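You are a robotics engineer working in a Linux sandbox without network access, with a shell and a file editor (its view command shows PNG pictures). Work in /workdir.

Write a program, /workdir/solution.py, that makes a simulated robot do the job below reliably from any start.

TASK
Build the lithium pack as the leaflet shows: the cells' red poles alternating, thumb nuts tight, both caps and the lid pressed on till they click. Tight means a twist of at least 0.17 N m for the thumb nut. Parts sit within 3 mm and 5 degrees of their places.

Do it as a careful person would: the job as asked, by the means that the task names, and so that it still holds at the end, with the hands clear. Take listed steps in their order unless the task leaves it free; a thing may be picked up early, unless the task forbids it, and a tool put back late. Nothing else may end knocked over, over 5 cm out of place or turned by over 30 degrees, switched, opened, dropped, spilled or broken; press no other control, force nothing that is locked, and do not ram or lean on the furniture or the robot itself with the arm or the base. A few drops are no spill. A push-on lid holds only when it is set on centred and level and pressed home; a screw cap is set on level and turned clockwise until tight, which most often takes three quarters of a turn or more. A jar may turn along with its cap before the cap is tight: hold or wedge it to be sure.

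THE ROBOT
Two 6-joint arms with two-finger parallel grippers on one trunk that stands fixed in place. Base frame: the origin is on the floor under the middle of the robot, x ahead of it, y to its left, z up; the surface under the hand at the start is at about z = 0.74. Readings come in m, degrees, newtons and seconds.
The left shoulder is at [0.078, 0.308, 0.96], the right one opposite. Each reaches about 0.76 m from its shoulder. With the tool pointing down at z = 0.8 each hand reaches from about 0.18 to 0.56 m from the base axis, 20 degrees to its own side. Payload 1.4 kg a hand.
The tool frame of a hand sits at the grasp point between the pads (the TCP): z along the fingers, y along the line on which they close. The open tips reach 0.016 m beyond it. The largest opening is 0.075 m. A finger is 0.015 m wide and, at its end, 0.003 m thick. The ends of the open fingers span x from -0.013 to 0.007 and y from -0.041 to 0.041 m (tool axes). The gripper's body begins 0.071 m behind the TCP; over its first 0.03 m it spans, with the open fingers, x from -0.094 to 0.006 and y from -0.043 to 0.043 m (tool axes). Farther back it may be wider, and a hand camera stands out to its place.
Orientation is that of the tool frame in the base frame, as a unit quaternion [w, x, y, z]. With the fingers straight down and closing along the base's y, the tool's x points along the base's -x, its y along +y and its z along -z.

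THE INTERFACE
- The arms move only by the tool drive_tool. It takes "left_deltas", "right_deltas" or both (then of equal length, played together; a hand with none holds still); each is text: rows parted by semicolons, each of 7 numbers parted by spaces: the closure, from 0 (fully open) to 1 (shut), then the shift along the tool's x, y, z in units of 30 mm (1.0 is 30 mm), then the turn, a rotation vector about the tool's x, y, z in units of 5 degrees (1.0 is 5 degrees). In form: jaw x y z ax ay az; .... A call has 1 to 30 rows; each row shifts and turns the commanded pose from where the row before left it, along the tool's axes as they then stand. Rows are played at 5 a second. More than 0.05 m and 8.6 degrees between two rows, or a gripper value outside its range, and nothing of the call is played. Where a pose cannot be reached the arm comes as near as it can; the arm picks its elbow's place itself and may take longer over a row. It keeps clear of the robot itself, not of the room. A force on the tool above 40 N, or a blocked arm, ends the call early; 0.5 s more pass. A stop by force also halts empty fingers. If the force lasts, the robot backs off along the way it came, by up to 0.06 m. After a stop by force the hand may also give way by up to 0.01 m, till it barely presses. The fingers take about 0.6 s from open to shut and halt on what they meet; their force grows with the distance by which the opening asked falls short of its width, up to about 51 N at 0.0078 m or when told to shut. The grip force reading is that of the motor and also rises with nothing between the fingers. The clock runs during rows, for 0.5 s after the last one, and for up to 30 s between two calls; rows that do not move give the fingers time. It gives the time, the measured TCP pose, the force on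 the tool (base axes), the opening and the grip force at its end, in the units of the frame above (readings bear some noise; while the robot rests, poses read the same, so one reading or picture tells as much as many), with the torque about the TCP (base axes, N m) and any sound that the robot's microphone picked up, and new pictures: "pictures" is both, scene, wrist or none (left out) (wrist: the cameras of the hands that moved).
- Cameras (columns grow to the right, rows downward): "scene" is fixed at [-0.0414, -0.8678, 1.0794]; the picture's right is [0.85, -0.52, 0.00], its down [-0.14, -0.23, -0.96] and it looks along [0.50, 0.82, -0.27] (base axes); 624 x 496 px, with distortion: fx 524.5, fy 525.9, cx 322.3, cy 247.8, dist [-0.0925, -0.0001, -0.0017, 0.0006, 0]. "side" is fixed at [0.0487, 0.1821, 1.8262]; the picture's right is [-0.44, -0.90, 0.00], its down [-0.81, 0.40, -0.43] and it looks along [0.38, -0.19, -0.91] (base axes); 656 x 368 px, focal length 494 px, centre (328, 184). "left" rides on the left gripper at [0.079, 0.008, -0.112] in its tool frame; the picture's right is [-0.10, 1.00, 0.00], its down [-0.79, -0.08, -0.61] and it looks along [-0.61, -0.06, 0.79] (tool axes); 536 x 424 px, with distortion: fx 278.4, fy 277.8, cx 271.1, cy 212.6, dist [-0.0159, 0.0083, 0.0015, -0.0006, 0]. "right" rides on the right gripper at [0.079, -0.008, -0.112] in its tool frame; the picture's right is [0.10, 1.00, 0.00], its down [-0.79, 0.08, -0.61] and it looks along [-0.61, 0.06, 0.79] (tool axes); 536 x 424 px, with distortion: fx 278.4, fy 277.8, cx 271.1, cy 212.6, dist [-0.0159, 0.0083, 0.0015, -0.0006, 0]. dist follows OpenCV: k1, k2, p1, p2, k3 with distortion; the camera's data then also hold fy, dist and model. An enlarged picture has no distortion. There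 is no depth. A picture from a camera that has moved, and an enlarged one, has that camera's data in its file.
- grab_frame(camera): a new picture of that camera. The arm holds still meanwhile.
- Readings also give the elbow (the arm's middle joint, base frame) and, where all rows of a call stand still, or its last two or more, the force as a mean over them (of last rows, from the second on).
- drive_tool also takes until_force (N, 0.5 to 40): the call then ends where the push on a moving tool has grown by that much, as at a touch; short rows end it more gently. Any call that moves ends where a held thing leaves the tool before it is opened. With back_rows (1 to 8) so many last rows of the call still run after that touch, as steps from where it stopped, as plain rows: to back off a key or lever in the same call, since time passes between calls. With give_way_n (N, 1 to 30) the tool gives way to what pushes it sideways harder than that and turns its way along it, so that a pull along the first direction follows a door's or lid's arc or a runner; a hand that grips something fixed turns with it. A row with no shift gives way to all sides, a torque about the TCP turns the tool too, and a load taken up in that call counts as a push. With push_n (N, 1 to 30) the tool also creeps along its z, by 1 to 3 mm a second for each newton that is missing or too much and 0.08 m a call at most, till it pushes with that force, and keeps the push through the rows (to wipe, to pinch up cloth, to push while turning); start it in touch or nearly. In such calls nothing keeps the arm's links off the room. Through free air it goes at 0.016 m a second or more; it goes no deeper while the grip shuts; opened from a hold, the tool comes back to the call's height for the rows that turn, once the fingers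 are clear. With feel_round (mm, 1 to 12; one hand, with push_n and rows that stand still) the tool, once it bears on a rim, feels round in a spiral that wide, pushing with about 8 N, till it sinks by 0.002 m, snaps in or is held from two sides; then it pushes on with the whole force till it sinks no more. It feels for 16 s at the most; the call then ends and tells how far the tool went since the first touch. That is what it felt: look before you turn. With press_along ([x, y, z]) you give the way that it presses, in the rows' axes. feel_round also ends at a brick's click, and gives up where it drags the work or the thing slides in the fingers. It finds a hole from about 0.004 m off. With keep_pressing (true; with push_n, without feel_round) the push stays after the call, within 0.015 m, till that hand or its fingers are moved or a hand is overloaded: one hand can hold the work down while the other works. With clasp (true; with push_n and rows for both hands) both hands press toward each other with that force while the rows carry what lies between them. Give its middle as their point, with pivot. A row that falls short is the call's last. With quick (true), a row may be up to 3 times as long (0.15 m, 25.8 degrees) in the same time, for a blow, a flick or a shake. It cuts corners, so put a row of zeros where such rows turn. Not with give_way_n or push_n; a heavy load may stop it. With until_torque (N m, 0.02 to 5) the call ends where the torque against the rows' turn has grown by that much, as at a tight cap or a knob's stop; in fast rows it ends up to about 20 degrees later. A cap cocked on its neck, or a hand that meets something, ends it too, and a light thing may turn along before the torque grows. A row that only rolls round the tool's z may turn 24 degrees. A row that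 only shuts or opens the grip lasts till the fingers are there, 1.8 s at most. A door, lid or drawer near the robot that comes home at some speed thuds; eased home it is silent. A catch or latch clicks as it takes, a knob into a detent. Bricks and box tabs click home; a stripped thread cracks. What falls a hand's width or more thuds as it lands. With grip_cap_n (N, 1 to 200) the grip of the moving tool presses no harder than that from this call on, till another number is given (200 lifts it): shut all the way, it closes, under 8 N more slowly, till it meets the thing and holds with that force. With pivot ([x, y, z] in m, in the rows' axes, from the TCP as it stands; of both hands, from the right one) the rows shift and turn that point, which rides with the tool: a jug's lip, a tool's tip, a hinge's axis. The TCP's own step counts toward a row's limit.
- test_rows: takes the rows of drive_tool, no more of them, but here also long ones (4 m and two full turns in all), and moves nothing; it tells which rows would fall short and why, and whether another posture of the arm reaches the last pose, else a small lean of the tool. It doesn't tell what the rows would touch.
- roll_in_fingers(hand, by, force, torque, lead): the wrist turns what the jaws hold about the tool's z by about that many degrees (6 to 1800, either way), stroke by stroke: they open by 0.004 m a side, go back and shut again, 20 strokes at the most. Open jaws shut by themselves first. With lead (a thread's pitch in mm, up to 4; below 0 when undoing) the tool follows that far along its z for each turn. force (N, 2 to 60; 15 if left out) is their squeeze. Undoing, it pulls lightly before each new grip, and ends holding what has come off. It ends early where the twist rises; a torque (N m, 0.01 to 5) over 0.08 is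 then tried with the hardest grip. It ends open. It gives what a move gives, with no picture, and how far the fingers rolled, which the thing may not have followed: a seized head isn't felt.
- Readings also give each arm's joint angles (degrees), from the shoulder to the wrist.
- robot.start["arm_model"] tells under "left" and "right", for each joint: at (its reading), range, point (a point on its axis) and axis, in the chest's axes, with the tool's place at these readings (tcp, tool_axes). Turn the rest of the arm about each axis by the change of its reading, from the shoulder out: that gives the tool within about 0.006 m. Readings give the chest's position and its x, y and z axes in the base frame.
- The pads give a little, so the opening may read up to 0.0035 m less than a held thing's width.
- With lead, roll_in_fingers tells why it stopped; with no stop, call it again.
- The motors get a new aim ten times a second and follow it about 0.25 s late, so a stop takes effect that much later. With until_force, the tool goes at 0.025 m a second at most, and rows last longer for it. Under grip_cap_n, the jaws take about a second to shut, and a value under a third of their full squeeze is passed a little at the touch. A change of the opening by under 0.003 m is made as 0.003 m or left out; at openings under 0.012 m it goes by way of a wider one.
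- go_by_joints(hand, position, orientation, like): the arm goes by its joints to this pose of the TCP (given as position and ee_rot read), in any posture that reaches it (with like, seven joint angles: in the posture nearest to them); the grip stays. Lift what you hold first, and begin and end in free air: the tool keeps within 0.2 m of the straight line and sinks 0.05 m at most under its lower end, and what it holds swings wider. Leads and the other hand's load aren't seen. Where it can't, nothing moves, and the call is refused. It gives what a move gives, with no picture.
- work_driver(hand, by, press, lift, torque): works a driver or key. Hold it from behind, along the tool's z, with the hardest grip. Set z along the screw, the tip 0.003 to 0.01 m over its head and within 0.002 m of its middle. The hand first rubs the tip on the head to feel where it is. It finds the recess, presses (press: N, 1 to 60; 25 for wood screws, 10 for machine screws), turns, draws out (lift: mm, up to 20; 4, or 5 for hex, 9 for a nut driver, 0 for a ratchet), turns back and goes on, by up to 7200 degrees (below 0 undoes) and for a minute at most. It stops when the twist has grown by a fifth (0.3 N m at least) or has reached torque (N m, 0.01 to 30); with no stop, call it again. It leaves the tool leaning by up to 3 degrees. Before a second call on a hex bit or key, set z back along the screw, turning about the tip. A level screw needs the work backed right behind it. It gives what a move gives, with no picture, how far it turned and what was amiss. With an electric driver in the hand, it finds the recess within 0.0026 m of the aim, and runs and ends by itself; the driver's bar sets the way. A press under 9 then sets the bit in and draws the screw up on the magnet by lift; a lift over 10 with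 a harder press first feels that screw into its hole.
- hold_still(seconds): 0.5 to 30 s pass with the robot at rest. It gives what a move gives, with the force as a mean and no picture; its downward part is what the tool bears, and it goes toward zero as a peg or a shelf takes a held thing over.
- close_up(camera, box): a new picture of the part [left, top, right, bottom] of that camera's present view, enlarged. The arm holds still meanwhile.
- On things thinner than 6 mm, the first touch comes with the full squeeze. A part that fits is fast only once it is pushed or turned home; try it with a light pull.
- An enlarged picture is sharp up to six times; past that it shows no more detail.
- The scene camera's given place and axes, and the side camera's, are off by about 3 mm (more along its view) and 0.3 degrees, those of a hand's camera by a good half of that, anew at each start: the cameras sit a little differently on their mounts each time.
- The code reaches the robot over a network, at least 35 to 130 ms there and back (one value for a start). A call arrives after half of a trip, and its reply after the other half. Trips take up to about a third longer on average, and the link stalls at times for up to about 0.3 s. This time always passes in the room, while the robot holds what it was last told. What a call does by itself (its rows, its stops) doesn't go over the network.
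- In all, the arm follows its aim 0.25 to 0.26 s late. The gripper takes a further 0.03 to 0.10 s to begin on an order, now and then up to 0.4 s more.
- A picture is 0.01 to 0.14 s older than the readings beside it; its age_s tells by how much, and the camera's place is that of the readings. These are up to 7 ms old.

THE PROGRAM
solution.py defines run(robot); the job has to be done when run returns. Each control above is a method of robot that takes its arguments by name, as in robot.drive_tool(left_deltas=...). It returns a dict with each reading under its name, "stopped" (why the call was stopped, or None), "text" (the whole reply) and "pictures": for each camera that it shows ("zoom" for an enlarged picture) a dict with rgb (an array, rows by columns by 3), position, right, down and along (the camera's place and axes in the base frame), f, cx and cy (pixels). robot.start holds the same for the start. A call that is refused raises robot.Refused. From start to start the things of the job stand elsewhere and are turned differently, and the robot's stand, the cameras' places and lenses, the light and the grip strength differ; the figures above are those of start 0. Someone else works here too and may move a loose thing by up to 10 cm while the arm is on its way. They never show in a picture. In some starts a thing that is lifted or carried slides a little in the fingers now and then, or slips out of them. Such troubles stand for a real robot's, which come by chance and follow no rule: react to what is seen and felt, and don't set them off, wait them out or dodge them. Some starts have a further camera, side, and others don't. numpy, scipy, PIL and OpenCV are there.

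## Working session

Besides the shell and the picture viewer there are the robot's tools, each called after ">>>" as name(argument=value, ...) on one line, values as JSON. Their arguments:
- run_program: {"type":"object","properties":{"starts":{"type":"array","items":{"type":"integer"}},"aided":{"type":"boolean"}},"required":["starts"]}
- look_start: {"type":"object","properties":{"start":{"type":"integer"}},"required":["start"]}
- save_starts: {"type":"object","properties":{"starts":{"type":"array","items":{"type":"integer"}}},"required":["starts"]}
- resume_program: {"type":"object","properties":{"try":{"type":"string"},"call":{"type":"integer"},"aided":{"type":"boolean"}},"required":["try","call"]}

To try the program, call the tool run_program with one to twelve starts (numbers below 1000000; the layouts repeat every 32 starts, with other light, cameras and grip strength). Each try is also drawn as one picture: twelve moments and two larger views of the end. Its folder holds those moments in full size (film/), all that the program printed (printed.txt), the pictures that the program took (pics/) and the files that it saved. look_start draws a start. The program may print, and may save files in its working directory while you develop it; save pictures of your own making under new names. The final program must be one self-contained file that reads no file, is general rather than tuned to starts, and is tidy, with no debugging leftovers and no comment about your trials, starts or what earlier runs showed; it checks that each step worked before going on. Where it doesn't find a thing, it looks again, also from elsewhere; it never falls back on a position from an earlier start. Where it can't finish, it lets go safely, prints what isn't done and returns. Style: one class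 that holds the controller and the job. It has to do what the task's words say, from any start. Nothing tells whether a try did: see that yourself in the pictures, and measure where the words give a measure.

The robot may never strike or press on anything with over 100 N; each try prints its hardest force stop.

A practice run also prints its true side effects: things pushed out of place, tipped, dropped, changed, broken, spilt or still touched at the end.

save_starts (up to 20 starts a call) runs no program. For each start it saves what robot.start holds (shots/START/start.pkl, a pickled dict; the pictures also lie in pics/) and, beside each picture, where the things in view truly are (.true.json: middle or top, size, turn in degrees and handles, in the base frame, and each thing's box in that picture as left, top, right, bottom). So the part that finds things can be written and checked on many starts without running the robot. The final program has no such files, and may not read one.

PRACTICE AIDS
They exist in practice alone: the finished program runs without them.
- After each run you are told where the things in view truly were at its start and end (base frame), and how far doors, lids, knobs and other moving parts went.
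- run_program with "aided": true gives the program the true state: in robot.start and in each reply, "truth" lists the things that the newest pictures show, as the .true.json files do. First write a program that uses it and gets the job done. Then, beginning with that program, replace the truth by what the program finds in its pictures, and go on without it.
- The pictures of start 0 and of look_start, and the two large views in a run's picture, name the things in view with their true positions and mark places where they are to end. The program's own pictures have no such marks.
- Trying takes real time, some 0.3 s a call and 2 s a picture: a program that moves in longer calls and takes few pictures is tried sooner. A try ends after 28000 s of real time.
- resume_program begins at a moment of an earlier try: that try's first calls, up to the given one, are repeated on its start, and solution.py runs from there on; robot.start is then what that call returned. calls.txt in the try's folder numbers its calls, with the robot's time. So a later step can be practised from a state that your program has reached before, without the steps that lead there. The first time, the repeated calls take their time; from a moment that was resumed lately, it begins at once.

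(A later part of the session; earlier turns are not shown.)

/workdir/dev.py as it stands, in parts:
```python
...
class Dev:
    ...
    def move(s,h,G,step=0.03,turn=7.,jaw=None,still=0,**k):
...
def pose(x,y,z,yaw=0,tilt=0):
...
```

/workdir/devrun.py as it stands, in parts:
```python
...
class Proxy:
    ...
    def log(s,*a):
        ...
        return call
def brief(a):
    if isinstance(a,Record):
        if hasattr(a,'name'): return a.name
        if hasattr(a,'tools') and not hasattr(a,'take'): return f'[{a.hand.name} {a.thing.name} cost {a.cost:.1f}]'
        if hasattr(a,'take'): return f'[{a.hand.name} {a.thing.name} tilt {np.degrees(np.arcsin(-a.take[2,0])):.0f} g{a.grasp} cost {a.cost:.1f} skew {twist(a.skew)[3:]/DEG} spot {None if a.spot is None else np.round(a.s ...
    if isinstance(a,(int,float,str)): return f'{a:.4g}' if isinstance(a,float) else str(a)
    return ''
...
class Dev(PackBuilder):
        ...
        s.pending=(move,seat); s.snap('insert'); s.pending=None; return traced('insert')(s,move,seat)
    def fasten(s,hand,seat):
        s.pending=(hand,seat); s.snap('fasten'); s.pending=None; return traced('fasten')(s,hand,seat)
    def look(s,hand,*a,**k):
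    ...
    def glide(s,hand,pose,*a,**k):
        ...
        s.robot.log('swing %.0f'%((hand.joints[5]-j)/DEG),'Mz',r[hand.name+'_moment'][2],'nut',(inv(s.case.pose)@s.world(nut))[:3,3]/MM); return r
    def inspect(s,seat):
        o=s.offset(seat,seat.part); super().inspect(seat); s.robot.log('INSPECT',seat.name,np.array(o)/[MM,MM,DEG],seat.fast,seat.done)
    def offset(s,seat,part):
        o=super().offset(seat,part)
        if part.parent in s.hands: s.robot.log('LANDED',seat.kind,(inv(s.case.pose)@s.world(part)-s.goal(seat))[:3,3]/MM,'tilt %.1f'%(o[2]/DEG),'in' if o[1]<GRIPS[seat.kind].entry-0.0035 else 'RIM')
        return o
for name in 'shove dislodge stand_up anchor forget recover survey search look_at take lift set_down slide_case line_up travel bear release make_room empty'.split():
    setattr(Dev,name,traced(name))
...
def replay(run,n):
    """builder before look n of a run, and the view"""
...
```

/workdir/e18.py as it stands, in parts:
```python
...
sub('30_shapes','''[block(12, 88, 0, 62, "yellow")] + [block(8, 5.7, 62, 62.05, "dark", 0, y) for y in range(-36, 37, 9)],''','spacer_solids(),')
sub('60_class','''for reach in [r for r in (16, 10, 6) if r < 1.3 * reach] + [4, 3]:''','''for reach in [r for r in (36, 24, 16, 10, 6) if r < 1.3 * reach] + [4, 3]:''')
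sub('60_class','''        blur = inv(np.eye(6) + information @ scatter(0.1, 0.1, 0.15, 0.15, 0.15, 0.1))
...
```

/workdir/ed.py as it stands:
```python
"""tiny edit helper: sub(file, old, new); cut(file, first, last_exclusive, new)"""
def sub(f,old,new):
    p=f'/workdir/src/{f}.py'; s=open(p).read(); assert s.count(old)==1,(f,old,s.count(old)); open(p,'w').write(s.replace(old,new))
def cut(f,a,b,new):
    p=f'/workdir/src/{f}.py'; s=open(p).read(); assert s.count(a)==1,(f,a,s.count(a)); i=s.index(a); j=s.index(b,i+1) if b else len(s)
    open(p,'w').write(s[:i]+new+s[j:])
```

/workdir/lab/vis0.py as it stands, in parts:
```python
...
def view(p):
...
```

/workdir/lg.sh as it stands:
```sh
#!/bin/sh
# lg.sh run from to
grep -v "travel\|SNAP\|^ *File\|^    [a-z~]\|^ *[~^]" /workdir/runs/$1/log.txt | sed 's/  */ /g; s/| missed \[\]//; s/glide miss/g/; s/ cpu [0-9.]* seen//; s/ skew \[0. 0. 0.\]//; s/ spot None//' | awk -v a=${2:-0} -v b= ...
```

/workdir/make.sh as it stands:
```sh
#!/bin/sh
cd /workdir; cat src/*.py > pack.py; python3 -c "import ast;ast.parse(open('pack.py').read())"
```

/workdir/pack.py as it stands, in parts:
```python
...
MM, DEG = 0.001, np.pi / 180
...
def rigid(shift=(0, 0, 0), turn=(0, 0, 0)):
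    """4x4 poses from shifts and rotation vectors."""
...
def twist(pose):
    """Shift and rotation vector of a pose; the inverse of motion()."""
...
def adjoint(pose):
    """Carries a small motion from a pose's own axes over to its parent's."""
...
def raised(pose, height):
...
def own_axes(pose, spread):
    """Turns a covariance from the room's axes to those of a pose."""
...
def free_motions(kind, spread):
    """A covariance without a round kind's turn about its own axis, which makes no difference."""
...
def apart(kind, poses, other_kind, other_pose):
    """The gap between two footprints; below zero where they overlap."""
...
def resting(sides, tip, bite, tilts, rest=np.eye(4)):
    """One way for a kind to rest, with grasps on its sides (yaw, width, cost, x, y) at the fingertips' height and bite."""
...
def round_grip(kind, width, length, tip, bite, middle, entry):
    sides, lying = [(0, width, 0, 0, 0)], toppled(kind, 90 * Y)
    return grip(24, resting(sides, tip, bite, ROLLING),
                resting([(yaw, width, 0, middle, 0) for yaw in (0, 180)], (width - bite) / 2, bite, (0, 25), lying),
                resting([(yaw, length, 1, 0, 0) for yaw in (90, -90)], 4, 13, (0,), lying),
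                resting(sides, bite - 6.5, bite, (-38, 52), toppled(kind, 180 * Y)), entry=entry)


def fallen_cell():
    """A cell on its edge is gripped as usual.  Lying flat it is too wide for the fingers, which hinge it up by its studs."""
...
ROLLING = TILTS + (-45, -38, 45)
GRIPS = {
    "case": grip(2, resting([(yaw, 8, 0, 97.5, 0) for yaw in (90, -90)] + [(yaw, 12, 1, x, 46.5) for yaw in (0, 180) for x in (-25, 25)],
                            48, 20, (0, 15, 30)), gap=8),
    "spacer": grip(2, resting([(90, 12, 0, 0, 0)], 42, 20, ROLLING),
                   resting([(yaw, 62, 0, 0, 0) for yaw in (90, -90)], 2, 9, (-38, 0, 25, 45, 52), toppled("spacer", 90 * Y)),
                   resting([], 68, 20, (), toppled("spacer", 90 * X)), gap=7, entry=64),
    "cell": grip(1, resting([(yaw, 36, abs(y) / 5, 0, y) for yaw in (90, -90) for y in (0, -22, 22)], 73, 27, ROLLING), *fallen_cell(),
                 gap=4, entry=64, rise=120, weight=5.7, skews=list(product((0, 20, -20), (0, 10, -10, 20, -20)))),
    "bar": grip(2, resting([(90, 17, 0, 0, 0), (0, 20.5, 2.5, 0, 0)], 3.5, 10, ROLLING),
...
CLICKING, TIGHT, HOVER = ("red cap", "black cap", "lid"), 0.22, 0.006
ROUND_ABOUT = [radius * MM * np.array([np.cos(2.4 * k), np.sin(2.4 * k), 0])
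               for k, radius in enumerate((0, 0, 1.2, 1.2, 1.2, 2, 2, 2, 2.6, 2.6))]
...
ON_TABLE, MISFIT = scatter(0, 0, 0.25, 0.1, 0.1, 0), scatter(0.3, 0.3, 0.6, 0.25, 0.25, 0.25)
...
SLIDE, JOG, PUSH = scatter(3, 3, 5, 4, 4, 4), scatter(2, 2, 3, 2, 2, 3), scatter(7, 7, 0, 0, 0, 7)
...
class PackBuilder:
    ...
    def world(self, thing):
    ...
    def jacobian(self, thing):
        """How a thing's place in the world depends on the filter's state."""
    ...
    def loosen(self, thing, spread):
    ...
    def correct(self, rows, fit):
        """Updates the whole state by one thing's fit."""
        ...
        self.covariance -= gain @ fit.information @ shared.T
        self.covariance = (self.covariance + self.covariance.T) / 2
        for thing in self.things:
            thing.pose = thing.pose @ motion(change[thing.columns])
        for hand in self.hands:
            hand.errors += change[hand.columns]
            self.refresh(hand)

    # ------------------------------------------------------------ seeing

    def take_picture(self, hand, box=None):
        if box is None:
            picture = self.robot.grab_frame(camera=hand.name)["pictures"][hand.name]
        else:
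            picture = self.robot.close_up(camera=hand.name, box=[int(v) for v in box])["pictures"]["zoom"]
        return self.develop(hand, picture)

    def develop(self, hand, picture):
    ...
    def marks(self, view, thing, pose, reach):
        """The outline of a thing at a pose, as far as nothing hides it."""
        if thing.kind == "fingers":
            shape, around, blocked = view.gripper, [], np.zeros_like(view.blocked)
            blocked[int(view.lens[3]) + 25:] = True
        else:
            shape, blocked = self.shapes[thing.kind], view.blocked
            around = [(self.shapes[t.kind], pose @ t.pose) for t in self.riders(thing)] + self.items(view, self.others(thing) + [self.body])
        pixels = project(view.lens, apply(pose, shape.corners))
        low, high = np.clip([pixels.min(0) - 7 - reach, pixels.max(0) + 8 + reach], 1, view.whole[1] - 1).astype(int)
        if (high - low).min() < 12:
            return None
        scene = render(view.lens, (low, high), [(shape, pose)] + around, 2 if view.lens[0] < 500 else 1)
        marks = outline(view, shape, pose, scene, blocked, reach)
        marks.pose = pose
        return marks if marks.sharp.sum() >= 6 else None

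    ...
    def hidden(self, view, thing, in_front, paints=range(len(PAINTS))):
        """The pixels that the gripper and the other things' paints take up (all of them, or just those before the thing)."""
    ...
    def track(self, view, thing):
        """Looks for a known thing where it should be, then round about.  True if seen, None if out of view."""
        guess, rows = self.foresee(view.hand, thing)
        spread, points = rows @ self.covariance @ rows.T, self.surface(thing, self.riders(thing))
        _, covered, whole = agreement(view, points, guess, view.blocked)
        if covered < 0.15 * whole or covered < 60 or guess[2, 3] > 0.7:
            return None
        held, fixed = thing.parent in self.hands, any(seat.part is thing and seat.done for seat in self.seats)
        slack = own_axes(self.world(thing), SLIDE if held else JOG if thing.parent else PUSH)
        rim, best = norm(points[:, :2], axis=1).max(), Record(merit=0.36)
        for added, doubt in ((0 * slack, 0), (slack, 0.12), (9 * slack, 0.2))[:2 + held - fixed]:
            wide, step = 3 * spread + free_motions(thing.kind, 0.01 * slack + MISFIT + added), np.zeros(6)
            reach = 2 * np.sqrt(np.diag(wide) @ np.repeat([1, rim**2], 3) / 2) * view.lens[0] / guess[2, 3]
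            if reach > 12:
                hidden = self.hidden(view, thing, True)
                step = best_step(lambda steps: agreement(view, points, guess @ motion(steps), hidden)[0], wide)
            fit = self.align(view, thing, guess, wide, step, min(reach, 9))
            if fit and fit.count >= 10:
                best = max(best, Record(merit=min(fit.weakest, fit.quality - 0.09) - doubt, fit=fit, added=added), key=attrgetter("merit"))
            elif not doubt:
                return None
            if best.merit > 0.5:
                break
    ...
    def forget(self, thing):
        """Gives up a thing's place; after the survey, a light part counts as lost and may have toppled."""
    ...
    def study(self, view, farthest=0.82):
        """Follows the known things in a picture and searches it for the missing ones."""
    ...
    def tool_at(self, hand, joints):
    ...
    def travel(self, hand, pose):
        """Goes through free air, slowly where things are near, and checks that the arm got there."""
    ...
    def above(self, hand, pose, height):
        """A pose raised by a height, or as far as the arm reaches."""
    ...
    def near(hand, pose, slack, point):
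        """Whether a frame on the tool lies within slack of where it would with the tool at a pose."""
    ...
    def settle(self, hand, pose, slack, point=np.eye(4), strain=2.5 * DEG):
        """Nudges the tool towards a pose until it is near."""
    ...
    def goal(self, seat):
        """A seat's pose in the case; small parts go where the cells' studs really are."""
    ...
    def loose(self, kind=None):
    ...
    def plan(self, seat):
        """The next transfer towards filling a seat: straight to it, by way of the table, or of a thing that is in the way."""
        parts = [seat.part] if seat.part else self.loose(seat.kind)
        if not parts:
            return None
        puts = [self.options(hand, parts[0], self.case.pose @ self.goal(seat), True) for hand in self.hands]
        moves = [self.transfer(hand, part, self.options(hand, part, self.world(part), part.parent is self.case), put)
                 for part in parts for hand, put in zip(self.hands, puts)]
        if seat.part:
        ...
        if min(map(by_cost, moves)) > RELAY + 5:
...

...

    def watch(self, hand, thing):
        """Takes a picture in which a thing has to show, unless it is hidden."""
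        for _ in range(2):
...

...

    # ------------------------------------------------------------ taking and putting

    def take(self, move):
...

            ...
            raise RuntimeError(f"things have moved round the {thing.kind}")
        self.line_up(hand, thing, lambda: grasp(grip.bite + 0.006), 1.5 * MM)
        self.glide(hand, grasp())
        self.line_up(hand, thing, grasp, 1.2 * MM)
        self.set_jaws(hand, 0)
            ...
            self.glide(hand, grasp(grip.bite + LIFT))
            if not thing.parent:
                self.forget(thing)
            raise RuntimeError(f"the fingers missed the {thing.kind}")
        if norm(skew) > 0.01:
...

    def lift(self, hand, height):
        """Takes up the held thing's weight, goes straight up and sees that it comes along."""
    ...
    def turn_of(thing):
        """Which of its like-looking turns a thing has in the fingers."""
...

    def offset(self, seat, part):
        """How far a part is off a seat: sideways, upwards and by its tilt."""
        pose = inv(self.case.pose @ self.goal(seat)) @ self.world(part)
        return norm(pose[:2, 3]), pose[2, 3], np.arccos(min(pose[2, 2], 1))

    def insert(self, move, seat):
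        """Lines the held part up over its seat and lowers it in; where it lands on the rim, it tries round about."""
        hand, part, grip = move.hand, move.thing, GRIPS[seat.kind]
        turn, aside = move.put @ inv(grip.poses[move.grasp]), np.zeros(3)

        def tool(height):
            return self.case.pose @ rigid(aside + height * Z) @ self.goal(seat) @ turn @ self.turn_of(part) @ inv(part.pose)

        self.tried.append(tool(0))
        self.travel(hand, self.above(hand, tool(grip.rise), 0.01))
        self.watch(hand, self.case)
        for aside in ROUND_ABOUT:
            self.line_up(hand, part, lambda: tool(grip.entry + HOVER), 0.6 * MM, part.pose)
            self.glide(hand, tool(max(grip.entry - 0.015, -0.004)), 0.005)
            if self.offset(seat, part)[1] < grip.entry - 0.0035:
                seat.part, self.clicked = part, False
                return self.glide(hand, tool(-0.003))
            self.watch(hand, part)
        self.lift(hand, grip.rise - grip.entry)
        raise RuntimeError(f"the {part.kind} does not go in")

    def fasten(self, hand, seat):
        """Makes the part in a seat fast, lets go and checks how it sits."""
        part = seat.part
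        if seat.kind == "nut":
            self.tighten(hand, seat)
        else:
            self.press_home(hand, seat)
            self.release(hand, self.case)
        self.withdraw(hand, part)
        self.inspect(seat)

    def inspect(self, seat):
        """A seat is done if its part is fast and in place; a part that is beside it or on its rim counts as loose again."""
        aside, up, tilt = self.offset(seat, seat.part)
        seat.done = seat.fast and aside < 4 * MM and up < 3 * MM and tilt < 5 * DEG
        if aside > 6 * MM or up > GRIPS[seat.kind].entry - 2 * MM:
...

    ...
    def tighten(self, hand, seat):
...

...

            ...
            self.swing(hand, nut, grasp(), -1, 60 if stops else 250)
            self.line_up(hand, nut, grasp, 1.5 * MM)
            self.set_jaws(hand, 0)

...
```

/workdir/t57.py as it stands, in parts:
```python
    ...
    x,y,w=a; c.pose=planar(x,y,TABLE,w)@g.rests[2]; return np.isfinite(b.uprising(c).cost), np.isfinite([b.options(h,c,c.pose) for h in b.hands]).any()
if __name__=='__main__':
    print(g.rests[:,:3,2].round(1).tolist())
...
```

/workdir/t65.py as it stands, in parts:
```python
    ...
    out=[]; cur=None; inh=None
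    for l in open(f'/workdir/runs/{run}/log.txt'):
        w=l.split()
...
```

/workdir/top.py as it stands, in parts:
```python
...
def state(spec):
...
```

View /workdir/tmp/a.png

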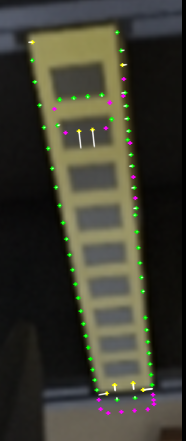

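```bash
cd /workdir && cat > e19.py <<'E'
from ed import *
sub('60_class','''        held, fixed = thing.parent in self.hands, any(seat.part is thing and seat.done for seat in self.seats)
        slack = own_axes(self.world(thing), SLIDE if held else JOG if thing.parent else PUSH)
        rim, best = norm(points[:, :2], axis=1).max(), Record(merit=0.36)
        for added, doubt in ((0 * slack, 0), (slack, 0.12), (9 * slack, 0.2))[:2 + held - fixed]:
            wide, step = 3 * spread + free_motions(thing.kind, 0.01 * slack + MISFIT + added), np.zeros(6)
            reach = 2 * np.sqrt(np.diag(wide) @ np.repeat([1, rim**2], 3) / 2) * view.lens[0] / guess[2, 3]
            if reach > 12:
''','''        held, done = thing.parent in self.hands, [seat.done for seat in self.seats if seat.part is thing]
        slack = own_axes(self.world(thing), SLIDE if held else JOG if thing.parent else PUSH)
        rim, best = norm(points[:, :2], axis=1).max(), Record(merit=0.36)
        for added, doubt, sunk in ([(0 * slack, 0, 0)] + [(slack, 0.12, 5 * MM)] * (held or not all(done))
                                   + [(slack, 0.12, 0)] * (not any(done)) + [(9 * slack, 0.2, 0)] * held):
            if best.merit > (0.75 if sunk else 0.5):
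                break
            wide, step = 3 * spread + free_motions(thing.kind, 0.01 * slack + MISFIT + added), np.r_[-sunk * self.world(thing)[2, :3], 0, 0, 0]
            reach = 2 * np.sqrt(np.diag(wide) @ np.repeat([1, rim**2], 3) / 2) * view.lens[0] / guess[2, 3]
            if reach > 12 and not sunk:
''')
sub('60_class','''                return None
            if best.merit > 0.5:
                break
''','''                return None
''')
E
python3 e19.py && ./make.sh && python3 t63.py 035_start18 163 166 173 | grep "spacer 9 r"; ./lg.sh 035_start22 1120 1165 190
```

```text
163 spacer 9 reach 4 step [-0.  0.  0.  0.  0.  0.] (88, 0.65, 0.28) [ 0.5  1.   0.5 -0.  -0.1 -0.2]
163 spacer 9 reach 9 step [ 0. -0. -5.  0.  0.  0.] (89, 0.97, 0.86) [ 0.5 -0.3 -2.1 -2.6 -0.1 -0.1]
166 spacer 9 reach 3 step [-0.  0.  0.  0.  0.  0.] (88, 0.78, 0.63) [ 0.3  0.8  1.1  0.6  0.  -0. ]
166 spacer 9 reach 9 step [ 0. -0. -5.  0.  0.  0.] (89, 0.97, 0.86) [ 0.3 -0.7 -2.3 -3.1 -0.1 -0. ]
173 spacer 9 reach 7 step [-0.  0.  0.  0.  0.  0.] (97, 0.63, 0.54) [ 0.5 -1.   0.5 -0.2  0.4 -0. ]
173 spacer 9 reach 9 step [ 0. -0. -5.  0.  0.  0.] (94, 0.89, 0.86) [-0.9  2.3 -4.5  0.6  1.3  0.1]
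1120 1768.3 g [-0.5 0.5 -1.6] [ 0.2 -0.2 -0.4] F [ 0.5 -1. 3.5] z 123.7
1121 1769.2 g [-0.3 0.5 -1.6] [ 0.1 -0.2 -0.2] F [0.5 0.4 1.9] z 123.7
1122 1770.1 g [ 1.3 0.5 -1.8] [-0.1 0. -0.1] F [-3.4 1.7 0.9] z 123.5
1123 1771.0 g [ 0.9 -0.5 -1.1] [-0.1 0. 0.1] F [-0.4 0.8 -1.2] z 124.2
1124 1771.9 g [ 0.9 -0.5 -1.2] [-0.1 0. 0.2] F [ 1.1 -1.4 0. ] z 124.1
1125 1771.9 look left redcap19 nut17 nut16 nut14 nut13 bar12 bar10 cell5 cell2 case0  in hand [ 2.9 -0.1 -2.4 -0. -0.8 -0. ]
1126 1773.2 g [ 0.7 -0.2 -1.4] [-0.1 0. 0.1] F [ 1.8 -1.4 0.8] z 124.0
1127 1774.0 g [-0.6 -0.4 -1.1] [-0.1 0.2 0.2] F [ 1.3 -0.2 -0.5] z 124.3
1128 1774.9 g [-1.8 -0.5 -1. ] [ 0.4 -0.2 0.2] F [-1.3 0. -1.2] z 124.4
1129 1775.8 g [ 0.2 -0.5 0.4] [-0. 0.1 0.2] F [-0.1 0.3 0.1] z 125.7
1130 1775.8 look left redcap19 nut17 nut16 nut14 nut13 bar12 bar10 cell5 cell2 case0  in hand [ 2.9 -0.1 -2.5 -0. -0.8 -0. ]
1131 1777.1 g [ 0. -0.5 0.2] [-0. 0. 0.2] F [ 1.8 -1.3 0.5] z 125.5
1132 1777.1 look left redcap19 nut17 nut16 nut14 nut13 bar12 bar10 cell5 cell2 case0  in hand [ 2.9 -0.1 -2.5 -0. -0.9 -0. ]
1133 1779.3 g [ 0.3 0.2 17.1] [-0.4 0. -0.1] F [ 3.5 -3.2 9.6] z 122.4
1133 1779.3 LANDED red cap [ 0.6 1.2 13.1] tilt 0.4 RIM
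1134 1779.3 look left redcap19 nut16 nut14 nut13 bar12 bar10 cell5 cell2 case0  in hand [ 3. -0.1 -2.5 -0. -0.9 -0. ]
1134 1779.3 line_up left red cap 19 0.0006 
1135 1781.0 g [-0.1 -2.3 -2.3] [-1.1 -0.2 -0. ] F [-6.8 3. 4.3] z 123.0
1136 1781.9 g [ 0.2 -2. -2. ] [-0.7 -0.2 0.4] F [-3.6 -0.1 2.5] z 123.3
1137 1782.8 g [ 0.2 -1.8 -2.1] [-0. -0. 0.2] F [-1.4 -0.4 3.3] z 123.2
1138 1783.6 g [ 0.9 1.6 -1.9] [ 0.2 0.1 -0.1] F [ 0.1 -0.4 0.1] z 123.4
1139 1784.5 g [-0. 2.5 -2.1] [ 0.4 0.1 -0.1] F [-2.3 1. 1.1] z 123.2
1140 1784.5 look left redcap19 nut16 nut14 nut13 bar12 bar10 cell5 cell2 case0  in hand [ 3. -0.1 -2.5 -0. -0.9 -0. ]
1141 1785.9 g [ 0.2 2.8 -2.1] [ 0.3 0.2 -0.4] F [ 1.9 -0.7 1. ] z 123.2
1142 1787.0 g [-0.6 2.6 -2.3] [ 0.4 0.5 -0.1] F [-5.8 5.2 -1.1] z 123.0
1143 1787.8 g [ 0.1 2.2 -1.7] [ 0.2 0.5 -0.1] F [-0.5 1.2 -0.8] z 123.6
1144 1788.7 g [-0.2 1.1 -1. ] [ 0.2 0.2 -0.1] F [-1.3 1.1 -0.6] z 124.3
1145 1789.6 g [ 0.6 0.1 -1.2] [-0. -0. -0.] F [ 1.9 -1.4 0.5] z 124.1
1146 1789.6 look left redcap19 nut16 nut14 nut13 bar12 bar10 cell5 cell2 case0  in hand [ 3. -0.1 -2.5 -0. -0.9 -0. ]
1147 1790.9 g [-0.3 0.1 -1.2] [ 0. -0.1 -0.2] F [ 0.8 -1.3 -0.3] z 124.1
1148 1790.9 look left redcap19 nut16 nut14 nut13 bar12 bar10 cell5 cell3 cell2 case0  in hand [ 3. -0.1 -2.5 -0. -0.9 -0. ]
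1149 1792.3 g [-0.4 0.1 0.1] [-0. -0. -0.1] F [ 2.5 -1. 0.3] z 125.4
1150 1792.3 look left redcap19 nut17 nut16 nut14 nut13 bar12 bar10 cell5 cell3 cell2 case0  in hand [ 3. -0.1 -2.6 -0. -0.9 -0. ]
1151 1794.5 g [ 0.1 2.3 17. ] [-0.5 0.5 -0.3] F [ 2.2 -5.2 9.9] z 122.4
1151 1794.5 LANDED red cap [-3.2 -1. 13.1] tilt 0.7 RIM
1152 1794.5 look left redcap19 nut16 nut14 nut13 bar12 bar10 cell5 cell2 case0  in hand [ 3. -0.1 -2.6 -0. -1. -0. ]
1152 1794.5 line_up left red cap 19 0.0006 
1153 1796.0 ! drive_tool {} None ['heard: snap']
1153 1796.0 g [ 0.9 4. -11.1] [-0.5 0.9 0.1] F [ 1.9 0.1 -2.3] z 114.3
1154 1796.9 g [ 0.1 3.9 -10.6] [0.3 0.8 0. ] F [-2.8 3.3 -6.3] z 114.8
1155 1797.7 g [ -1.4 3.1 -10.1] [ 1.4 -0. -0.2] F [ -3.4 5.7 -10.3] z 115.2
1156 1798.7 g [-1.1 3.3 -9.3] [ 1.2 0. -0.4] F [ 4.4 1.5 -9.8] z 116.0
1157 1799.6 g [-2.5 4.2 -8.4] [ 1.5 0. -0.5] F [ 1.6 2.9 -13. ] z 116.9
1158 1799.6 look left redcap19 nut16 nut14 nut13 bar10 cell5 cell2  in hand [ 3. -0.1 -2.6 -0.1 -1. -0. ]
1159 1801.5 g [-0.2 5.2 -8.6] [ 1.4 0.7 -0.5] F [ 6. 2. -11.3] z 116.7
1160 1802.3 g [-4.5 5. -8.5] [ 1.8 0.8 -0.3] F [ 1.4 4.3 -13.3] z 116.8
1161 1803.2 g [-6.4 4.9 -8.5] [ 2.2 0.7 -0.2] F [ 1.5 3.6 -14.2] z 116.9
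1162 1804.1 g [-6.4 4.7 -8.2] [ 2.2 0.7 -0.1] F [ -0.3 4.1 -15.3] z 117.2
1163 1805.0 g [-6.6 4.2 -8.2] [2.2 0.7 0.1] F [ 2.2 3.1 -13.9] z 117.2
1164 1805.0 look left redcap19 nut16 nut14 nut13 cell5  in hand [ 3. -0.1 -2.5 -0.1 -1. -0. ]
1165 1807.0 g [-1.2 4.9 -8.3] [1.7 0.6 0.1] F [ 5.9 1.9 -12.6] z 117.1
```

```bash
cd /workdir && cat > e20.py <<'E'
from ed import *
cut('80_job','    def watch(self, hand, thing):','    # ------------------------------------------------------------ taking','''    def watch(self, hand, *things):
        """Takes a picture in which some things have to show, unless they are hidden."""
        for _ in range(2):
            view = self.look(hand)
            missing = [thing for thing in things if thing.misses or not thing.known]
            if not missing:
                return view
        for thing in missing:
            if thing.parent is None or thing.misses > 5 and thing.parent not in self.hands:
                self.forget(thing)
        raise RuntimeError(f"the {missing[0].kind} is not where it should be")

    def line_up(self, hand, things, target, slack, point=np.eye(4)):
        """Nudges and looks in turn until the tool is at a pose that depends on where some things are seen."""
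        for _ in range(4):
            self.settle(hand, target(), slack, point)
            self.watch(hand, *things)
            if self.near(hand, target(), 1.3 * slack, point):
                return
        if not self.near(hand, target(), slack + 3 * MM, point):
            raise RuntimeError(f"the {hand.name} hand does not line up with the {things[0].kind}")

''')
sub('80_job','self.line_up(hand, thing, lambda: grasp','self.line_up(hand, [thing], lambda: grasp')
sub('80_job','self.line_up(hand, thing, grasp,','self.line_up(hand, [thing], grasp,')
sub('80_job','self.line_up(hand, nut, grasp,','self.line_up(hand, [nut], grasp,')
sub('80_job','''            if not thing.parent:
                self.forget(thing)
            raise RuntimeError(f"the fingers missed''','''            if thing.parent is not self.rack:
                self.forget(thing)
            raise RuntimeError(f"the fingers missed''')
cut('80_job','    def offset(self, seat, part):','    def fasten(','''    def offset(self, seat, part):
        """A part's pose as seen from its seat."""
        return inv(self.case.pose @ self.goal(seat)) @ self.world(part)

    def insert(self, move, seat):
        """Lines the held part up over its seat and lowers it in.

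        A landing on the rim tells how deep the part sits in the fingers and how the arm drifts; it then tries round about."""
        hand, part, grip = move.hand, move.thing, GRIPS[seat.kind]
        turn, aside, drift = move.put @ inv(grip.poses[move.grasp]), np.zeros(3), np.zeros(3)

        def tool(height):
            return self.case.pose @ self.goal(seat) @ rigid(aside + height * Z) @ turn @ self.turn_of(part) @ inv(part.pose)

        self.tried.append(tool(0))
        self.travel(hand, self.above(hand, tool(grip.rise), 0.01))
        self.watch(hand, self.case)
        self.clicked = False
        for aim in ROUND_ABOUT:
            aside = aim - drift
            self.line_up(hand, [self.case, part], lambda: tool(grip.entry + HOVER), 0.6 * MM, part.pose)
            hover = self.tool_at(hand, hand.wanted)
            self.glide(hand, tool(max(grip.entry - 0.015, -0.004)), 0.005)
            landing = self.offset(seat, part)[:3, 3]
            inside = landing[2] < grip.entry - 0.0035
            if not inside and not self.clicked:
                self.touch(part, landing[2] - grip.entry + 0.5 * MM)
                self.glide(hand, raised(hover, 0.002))
            if inside or self.clicked:
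                seat.part = part
                return self.glide(hand, tool(-0.003))
            drift += 0.6 * np.clip(landing - aim, -3 * MM, 3 * MM) * [1, 1, 0]
            self.watch(hand, part)
        self.lift(hand, grip.rise - grip.entry)
        raise RuntimeError(f"the {part.kind} does not go in")

''')
sub('80_job','''        aside, up, tilt = self.offset(seat, seat.part)
''','''        offset = self.offset(seat, seat.part)
        aside, up, tilt = norm(offset[:2, 3]), offset[2, 3], np.arccos(min(offset[2, 2], 1))
''')
sub('60_class','''    # ------------------------------------------------------------ seeing
''','''    def touch(self, part, excess):
        """Takes in that a held part stands on the pack, lower by an excess than it was thought to be."""
        if abs(excess) > 2 * MM:
            self.loosen(part, own_axes(self.world(part), SLIDE) / 4)
        information = np.outer(np.r_[Z, 0, 0, 0], np.r_[Z, 0, 0, 0]) / MM**2
        self.correct(adjoint(inv(self.world(part))) @ (self.jacobian(part) - self.jacobian(self.case)),
                     Record(information=information, pull=-excess * information[2]))

    # ------------------------------------------------------------ seeing
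''')
sub('75_plan','''        parts = [seat.part] if seat.part else self.loose(seat.kind)
        if not parts:''','''        astray = [part for part in self.loose(seat.kind) if apart(part.kind, self.world(part), "case", self.case.pose) < -5 * MM]
        parts = [seat.part] if seat.part else astray or self.loose(seat.kind)
        if not parts:''')
sub('75_plan','''or of a thing that is in the way."""
        astray''','''or of a thing that is in the way.

        A part that lies on the pack goes first."""
        astray''')
E
python3 e20.py && python3 - <<'E'
import re
s=open('/workdir/devrun.py').read()
a=s.index('    def inspect(s,seat):'); b=s.index("for name in 'shove")
s=s[:a]+'''    def inspect(s,seat):
        o=PackBuilder.offset(s,seat,seat.part); super().inspect(seat); s.robot.log('INSPECT',seat.name,np.r_[o[:3,3]/MM,np.arccos(min(o[2,2],1))/DEG],seat.fast,seat.done)
    def offset(s,seat,part):
        o=super().offset(seat,part)
        if part.parent in s.hands: s.robot.log('LANDED',seat.kind,o[:3,3]/MM,'tilt %.1f'%(np.arccos(min(o[2,2],1))/DEG),'in' if o[2,3]<GRIPS[seat.kind].entry-0.0035 else 'RIM')
        return o
'''+s[b:]
s=s.replace("def brief(a):\n","def brief(a):\n    if isinstance(a,list): return '+'.join(map(brief,a))\n").replace("make_room empty'","make_room empty touch'")
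open('/workdir/devrun.py','w').write(s)
E
./make.sh; python3 t60.py; python3 top.py 035_start16:869
```

```text
[ 0.7 -0.5  0.7] [np.float64(1.0257589171307455), np.float64(0.7054886016340687)] [ 0.1 -0.3  1. ]
[False False False False False False False False False False False False False False False False False False]
40 0.66 [-13.8  77.3 -54.7 -65.5   0.7  -0.4] [7.3 5.4] room 11.3 -48.1
40 0.68 [-13.8  87.8 -76.  -54.6   0.7  -0.4] [-14. -14.] room 11.3 -45.9
40 0.7 [-13.8  87.9 -76.  -54.7   0.7  -0.4] [-14. -14.] room 11.3 -26.3
40 0.705 [-13.8  87.9 -76.  -54.7   0.7  -0.4] [-14. -14.] room 11.3 -21.4
40 0.72 [-13.8  87.9 -76.  -54.8   0.7  -0.4] [-14. -14.] room 11.3 -6.8
40 0.74 [-13.8  88.  -76.  -54.8   0.7  -0.4] [-14. -14.] room 11.3 11.3
45 0.66 [-13.9  70.6 -38.2 -80.3   0.8  -0.4] [23.8 23.1] room 11.2 -61.7
45 0.68 [-13.8  79.3 -56.  -71.2   0.8  -0.4] [6.  4.7] room 11.2 -48.9
45 0.7 [-13.8  89.1 -76.  -61.    0.8  -0.4] [-14. -14.] room 11.2 -29.4
45 0.705 [-13.8  89.1 -76.  -61.    0.8  -0.4] [-14. -14.] room 11.2 -24.5
45 0.72 [-13.8  89.1 -76.  -61.    0.7  -0.4] [-14. -14.] room 11.2 -9.8
45 0.74 [-13.8  89.1 -76.  -61.    0.7  -0.4] [-14. -14.] room 11.2 9.7
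52 0.66 [-13.9  66.2 -24.2 -96.9   0.8  -0.4] [37.8 37.9] room 9.0 -49.0
52 0.68 [-13.9  71.6 -35.5 -91.    0.8  -0.4] [26.5 26.5] room 9.0 -45.9
52 0.7 [-13.8  79.3 -51.4 -82.8   0.8  -0.4] [10.6 10.7] room 9.0 -31.7
52 0.705 [-13.8  82.2 -57.3 -79.8   0.8  -0.4] [4.7 4.8] room 9.0 -26.8
52 0.72 [-13.8  91.2 -76.  -70.2   0.8  -0.4] [-14. -14.] room 9.0 -12.1
52 0.74 [-13.8  91.2 -76.  -70.1   0.8  -0.4] [-14. -14.] room 9.0 7.4
56 0.66 [ -13.9   65.   -18.3 -105.6    0.8   -0.4] [43.7 44.1] room -2.3 -40.8
56 0.68 [ -13.9   69.7  -28.3 -100.3    0.8   -0.4] [33.7 34.1] room -2.3 -34.6
56 0.7 [-13.8  75.6 -40.8 -93.7   0.8  -0.4] [21.2 21.7] room -2.3 -31.9
56 0.705 [-13.8  77.5 -44.7 -91.7   0.8  -0.4] [17.3 17.8] room -2.3 -27.1
56 0.72 [-13.8  85.6 -61.6 -83.    0.8  -0.4] [0.4 1.6] room -2.3 -12.4
56 0.74 [-13.8  92.5 -76.  -75.5   0.8  -0.4] [-14. -14.] room -2.3 -2.3
60 0.66 [ -13.9   64.5  -13.5 -113.9    0.8   -0.4] [48.5 49.2] room -13.6 -41.6
60 0.68 [ -13.9   68.7  -22.6 -109.     0.8   -0.4] [39.4 40.1] room -13.6 -30.1
60 0.7 [ -13.9   73.8  -33.6 -103.1    0.8   -0.4] [28.4 29.3] room -13.6 -23.3
60 0.705 [ -13.8   75.3  -36.7 -101.5    0.8   -0.4] [25.3 26.2] room -13.6 -23.3
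60 0.72 [-13.8  80.7 -48.3 -95.4   0.8  -0.4] [13.7 15. ] room -13.6 -13.6
60 0.74 [-13.8  94.1 -76.  -81.1   0.8  -0.4] [-14. -14.] room -13.6 -13.6
65 0.66 [ -13.9   64.8   -8.8 -123.9    0.8   -0.4] [53.2 54.3] room -27.7 -34.8
65 0.68 [ -13.9   68.5  -17.2 -119.2    0.8   -0.5] [44.8 45.9] room -27.7 -27.7
65 0.7 [ -13.9   72.9  -26.9 -113.9    0.8   -0.5] [35.1 36.4] room -27.7 -27.7
65 0.705 [ -13.9   74.1  -29.7 -112.4    0.8   -0.5] [32.3 33.7] room -27.7 -27.7
65 0.72 [ -13.8   78.4  -39.  -107.4    0.8   -0.5] [23.  24.6] room -27.7 -27.7
65 0.74 [-13.8  87.1 -57.4 -97.7   0.8  -0.5] [4.6 7.5] room -27.7 -27.7
70 0.66 [ -13.9   65.9   -5.4 -133.4    0.8   -0.5] [44.6 47.3] room -41.7 -41.7
70 0.68 [ -13.9   69.2  -13.3 -128.9    0.8   -0.5] [48.7 50.3] room -41.7 -41.7
70 0.7 [ -13.9   73.2  -22.3 -123.8    0.8   -0.5] [39.7 41.4] room -41.7 -41.7
70 0.705 [ -13.9   74.3  -24.8 -122.4    0.8   -0.5] [37.2 39. ] room -41.7 -41.7
70 0.72 [ -13.9   78.   -33.1 -117.9    0.8   -0.5] [28.9 31. ] room -41.7 -41.7
70 0.74 [ -13.8   84.5  -47.4 -110.2    0.8   -0.5] [14.6 17.5] room -41.7 -41.7
75 0.66 [ -13.9   67.8   -3.1 -142.6    0.9   -0.5] [35.4 38. ] room -55.4 -55.4
75 0.68 [ -13.9   70.9  -10.8 -138.     0.8   -0.5] [40.  42.3] room -55.4 -55.4
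75 0.7 [ -13.9   74.4  -19.3 -133.     0.8   -0.5] [42.7 44.9] room -55.4 -55.4
75 0.705 [ -13.9   75.4  -21.7 -131.7    0.8   -0.5] [40.3 42.6] room -55.4 -55.4
75 0.72 [ -13.9   78.7  -29.3 -127.4    0.8   -0.5] [32.7 35.2] room -55.4 -55.4
75 0.74 [ -13.8   84.4  -42.  -120.4    0.8   -0.5] [20.  23.3] room -55.4 -55.4
```

View /workdir/tmp/a.png

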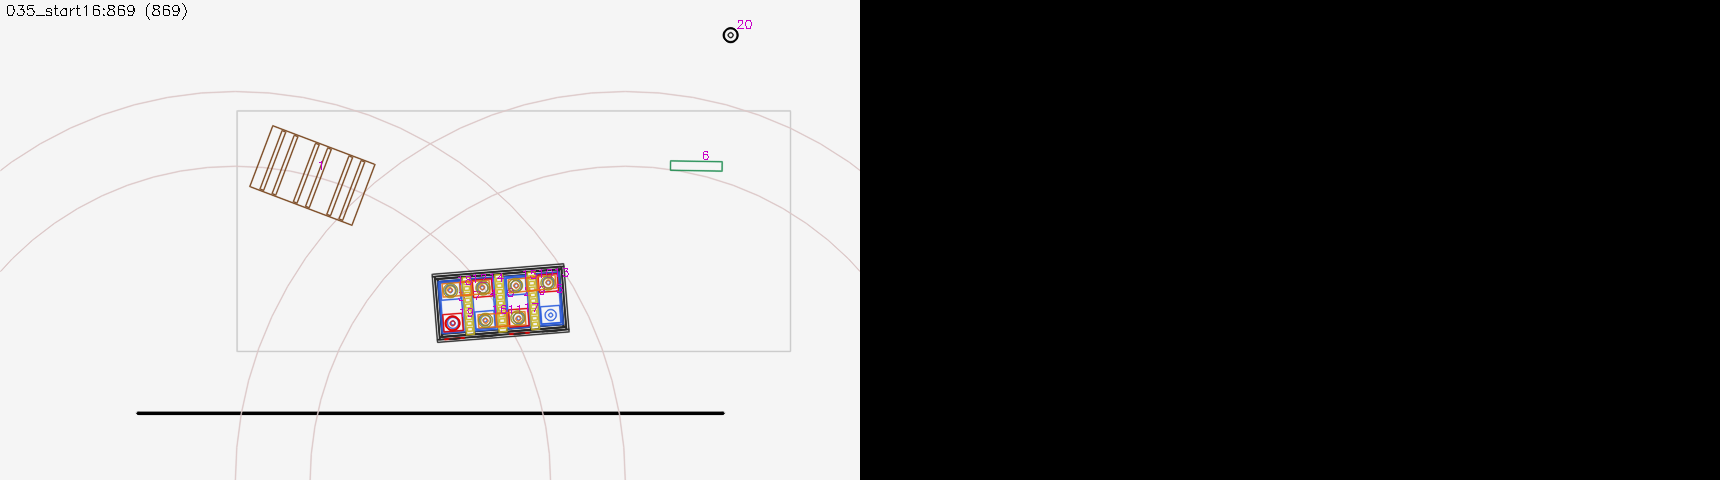

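```bash
cd /workdir && cat > e21.py <<'E'
from ed import *
sub('35_job','''    return grip(24, resting(sides, tip, bite, ROLLING),
''','''    return grip(24, resting(sides, tip, bite, ROLLING), resting([(0, width, 2, 0, 0)], min(tip + 2.5, 15), 9, (55,)),
''')
sub('35_job','42, 20, ROLLING)','42, 20, ROLLING + (60,))')
sub('35_job','for y in (0, -22, 22)], 73, 27, ROLLING), *fallen_cell(),\n                 gap=4,','for y in (0, -22, 22)], 73, 27, ROLLING + (60,)),\n                 *fallen_cell(), gap=4,')
E
python3 e21.py && ./make.sh && cat > t69.py <<'E'
from top import *
import devrun,time
b,n=state('035_start16:869')
seat=[s for s in b.seats if not s.done][0]; print(seat.name)
for _ in range(4):
    t0=time.time(); m=b.plan(seat); print(m and devrun.brief(m), time.time()-t0)
    if m is None or m.spot is None: break
    m.thing.pose=m.spot
E
python3 t69.py; ls runs/035_start16/state_* | tr '\n' ' '; grep -n "SNAP" runs/035_start16/log.txt | tail -20
```

```text
black cap at (75, -25)
[right lid 6 tilt 0 g0 cost 7.7 skew [0. 0. 0.] spot [0.522, -0.119]] 0.33659839630126953
[right black cap 20 tilt 55 g10 cost 21.7 skew [0. 0. 0.] spot [0.568, -0.376]] 0.665266752243042
[right black cap 20 tilt 0 g1 cost 0.0 skew [0. 0. 0.] spot None] 0.08905506134033203
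runs/035_start16/state_102.pkl runs/035_start16/state_116.pkl runs/035_start16/state_121.pkl runs/035_start16/state_131.pkl runs/035_start16/state_140.pkl runs/035_start16/state_145.pkl runs/035_start16/state_164.pkl runs/035_start16/state_179.pkl runs/035_start16/state_187.pkl runs/035_start16/state_192.pkl runs/035_start16/state_204.pkl runs/035_start16/state_216.pkl runs/035_start16/state_221.pkl runs/035_start16/state_232.pkl runs/035_start16/state_258.pkl runs/035_start16/state_263.pkl runs/035_start16/state_284.pkl runs/035_start16/state_294.pkl runs/035_start16/state_301.pkl runs/035_start16/state_306.pkl runs/035_start16/state_31.pkl runs/035_start16/state_328.pkl runs/035_start16/state_340.pkl runs/035_start16/state_350.pkl runs/035_start16/state_355.pkl runs/035_start16/state_365.pkl runs/035_start16/state_381.pkl runs/035_start16/state_386.pkl runs/035_start16/state_398.pkl runs/035_start16/state_405.pkl runs/035_start16/state_410.pkl runs/035_start16/state_420.pkl runs/035_start16/state_426.pkl runs/035_start16/state_431.pkl runs/035_start16/state_441.pkl runs/035_start16/state_449.pkl runs/035_start16/state_496.pkl runs/035_start16/state_507.pkl runs/035_start16/state_514.pkl runs/035_start16/state_557.pkl runs/035_start16/state_567.pkl runs/035_start16/state_593.pkl runs/035_start16/state_633.pkl runs/035_start16/state_644.pkl runs/035_start16/state_652.pkl runs/035_start16/state_699.pkl runs/035_start16/state_70.pkl runs/035_start16/state_709.pkl runs/035_start16/state_716.pkl runs/035_start16/state_760.pkl runs/035_start16/state_772.pkl runs/035_start16/state_778.pkl runs/035_start16/state_820.pkl runs/035_start16/state_830.pkl runs/035_start16/state_864.pkl runs/035_start16/state_869.pkl runs/035_start16/state_873.pkl runs/035_start16/state_877.pkl runs/035_start16/state_881.pkl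 runs/035_start16/state_885.pkl runs/035_start16/state_889.pkl runs/035_start16/state_893.pkl runs/035_start16/state_897.pkl runs/035_start16/state_90.pkl runs/035_start16/state_901.pkl runs/035_start16/state_905.pkl runs/035_start16/state_909.pkl runs/035_start16/state_913.pkl runs/035_start16/state_917.pkl runs/035_start16/state_921.pkl runs/035_start16/state_926.pkl 1209: 885 1463.4    SNAP case
1219: 889 1467.8  SNAP black cap at (75, -25)
1221: 889 1467.8    SNAP case
1231: 893 1472.2  SNAP black cap at (75, -25)
1233: 893 1472.2    SNAP case
1243: 897 1475.8  SNAP black cap at (75, -25)
1245: 897 1475.8    SNAP case
1255: 901 1479.3  SNAP black cap at (75, -25)
1257: 901 1479.3    SNAP case
1267: 905 1483.7  SNAP black cap at (75, -25)
1269: 905 1483.7    SNAP case
1279: 909 1487.2  SNAP black cap at (75, -25)
1281: 909 1487.2    SNAP case
1291: 913 1491.5  SNAP black cap at (75, -25)
1293: 913 1491.5    SNAP case
1303: 917 1496.9  SNAP black cap at (75, -25)
1305: 917 1496.9    SNAP case
1315: 921 1500.3  SNAP black cap at (75, -25)
1317: 921 1500.3    SNAP case
1328: 926 1508.5  SNAP end
```

```bash
cd /workdir && cat > t70.py <<'E'
"""regression: replay looks with the current code against src_v4"""
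from off import *
import devrun,time,collections
from devrun import replay, U
from multiprocessing import Pool
def one(run):
    out=[]; stats=collections.Counter(); t0=time.process_time()
    lines=[l for l in open(f'runs/{run}/log.txt') if len(l.split())>2 and l.split()[2]=='look']
    for l in lines[::int(os.environ.get('STEP',3))]:
        n=int(l.split()[0]); old=set(l.split('seen')[1].split('|')[0].split()); oldmiss=l.split('missed')[1].split(']')[0]
        try: b,v=replay(run,n)
        except FileNotFoundError: continue
        if v.lens[0]>400: continue
        before={t.name:(t.known,t.pose.copy()) for t in b.things}
        b.study(v); new={t.name.replace(' ','') for t in v.seen}; stats['looks']+=1; stats['seen']+=len(new); stats['oldseen']+=len(old)
        miss=[t.name for t in b.things if (t.misses or not t.known) and f"'{t.name}'" not in oldmiss]
        moved=[(t.name,twist(inv(before[t.name][1])@t.pose)/U) for t in v.seen if before[t.name][0] and norm((t.pose-before[t.name][1])[:3,3])>2.5*MM]
        if miss or moved: out.append(f'{run} {n} newly missed {miss} moved {moved}')
    return '\n'.join(out+[f'{run} {dict(stats)} cpu/look {(time.process_time()-t0)/stats["looks"]:.2f}'])
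if __name__=='__main__':
    with Pool(2) as pool:
        for r in pool.imap(one,sys.argv[1:]): print(r,flush=True)
E
time python3 t70.py 035_start17 035_start19 035_start20 035_start21 035_start23 035_start16
```

```text
035_start17 82 newly missed ['case 0'] moved []
035_start17 735 newly missed ['nut 14'] moved []
035_start17 1057 newly missed ['nut 15', 'nut 17'] moved []
035_start17 {'looks': 82, 'seen': 651, 'oldseen': 655} cpu/look 0.22
035_start19 {'looks': 84, 'seen': 700, 'oldseen': 703} cpu/look 0.21
035_start20 236 newly missed [] moved [('rack 1', array([17.4,  0.8, -0. ,  0. , -0. ,  0.6]))]
035_start20 568 newly missed ['spacer 7'] moved []
035_start20 647 newly missed ['spacer 8'] moved []
035_start20 {'looks': 77, 'seen': 608, 'oldseen': 608} cpu/look 0.17
035_start21 363 newly missed [] moved [('rack 1', array([-7.1,  0.3,  0. , -0. ,  0. ,  0. ]))]
035_start21 {'looks': 82, 'seen': 648, 'oldseen': 652} cpu/look 0.17
035_start23 91 newly missed [] moved [('case 0', array([-0.3,  2.6,  0. ,  0.1, -0.1,  0.3]))]
035_start23 551 newly missed ['spacer 8'] moved []
035_start23 835 newly missed ['spacer 8'] moved []
035_start23 {'looks': 76, 'seen': 646, 'oldseen': 650} cpu/look 0.18
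035_start16 318 newly missed [] moved [('cell 5', array([-3.7,  3.1, -6.6, -0.4,  2.4,  0.1]))]
035_start16 570 newly missed ['spacer 9'] moved []
035_start16 {'looks': 70, 'seen': 584, 'oldseen': 586} cpu/look 0.20
real	0m47.231s
user	1m28.999s
sys	0m1.866s
```

```bash
cd /workdir && python3 t63.py 035_start17 82 | grep -v camera; cp tmp/a.png tmp/b.png; python3 t63.py 035_start20 236 | grep "rack"; python3 mont.py tmp/c.png 2 1 tmp/b.png tmp/a.png; ./lg.sh 035_start17 78 90 200
```

```text
82 nut 15 reach 4 step [-0.  0.  0.  0.  0.  0.] (38, 1.0, 1.0) [0.5 0.6 0.1 0.  0.  0. ]
82 nut 14 reach 3 step [-0.  0.  0.  0.  0.  0.] (28, 0.86, 0.86) [ 0.   0.1 -0.1 -0.1 -0.1 -0. ]
82 bar 11 reach 3 step [-0. -0.  0.  0.  0.  0.] (111, 0.81, 0.8) [ 0.1 -0.3  0.2  0.  -0.  -0.1]
82 bar 10 reach 2 step [-0. -0.  0.  0.  0.  0.] (42, 0.79, 0.65) [-0.   0.2  0.1 -0.   0.  -0. ]
82 case 0 reach 9 step [ 6.1  6.5  0.9 -0.9  0.9 -0.3] (344, 0.42, 0.22) [ 0.7  2.7 -0.7 -0.4 -0.   0.1]
82 case 0 reach 9 step [ 6.   7.  -1.4 -1.  -0.1 -2.1] (341, 0.7, 0.47) [ 0.9  1.1  0.3 -0.  -0.1 -0.2]
['nut 15', 'nut 14', 'bar 11', 'bar 10']
236 rack 1 reach 4 step [0. 0. 0. 0. 0. 0.] (77, 0.51, 0.04) [-0.3  0.4 -0.3  0.   0.   0.4]
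236 rack 1 reach 9 step [19.6  6.6  1.  -0.1 -0.4 -5.1] (75, 0.69, 0.57) [17.5  0.8 -0.1  0.  -0.1  0.6]
['cell 4', 'cell 3', 'cell 2', 'rack 1', 'case 0']
 78 149.2 g [2.4 1.6 1.1] [-0. -0.9 -0.3] F [ 4.8 -1.2 3.2] z 1.4
 78 149.2 release right 
 78 149.2 bear right 0
 80 151.9 jaws 24.0 -> 23.8 0.1
 80 151.9 withdraw right case 0
 81 153.3 g [-0.1 -1.7 -2.5] [0.3 0.3 0.1] F [ 3.5 3.2 -2.1] z 95.7
 82 153.3 look right nut15 nut14 bar11 bar10 case0  
 82 153.3 bring_case
 82 153.3 make_room
 82 153.3 fill spacer at (-50, 0)
 82 153.3 take [left spacer 8 tilt 10 g2 cost 0.2]
 84 164.2 jaws 26.0 -> 26.1 0.0
 86 168.4 look left spacer9 spacer8 spacer7  
 86 168.4 line_up left spacer 8 0.0015
 87 170.0 g [ 0. -0.6 0.6] [ 0. -0.3 0.1] F [11. 0.3 1.1] z 92.8
 88 170.0 look left spacer9 spacer8 spacer7  
 89 171.6 g [ 0.4 -0.2 -0.7] [ 0.1 -0.4 0.1] F [-4.8 -1. 1. ] z 65.6
 89 171.6 line_up left spacer 8 0.0012
 90 171.6 look left spacer9 spacer8 spacer7  
```

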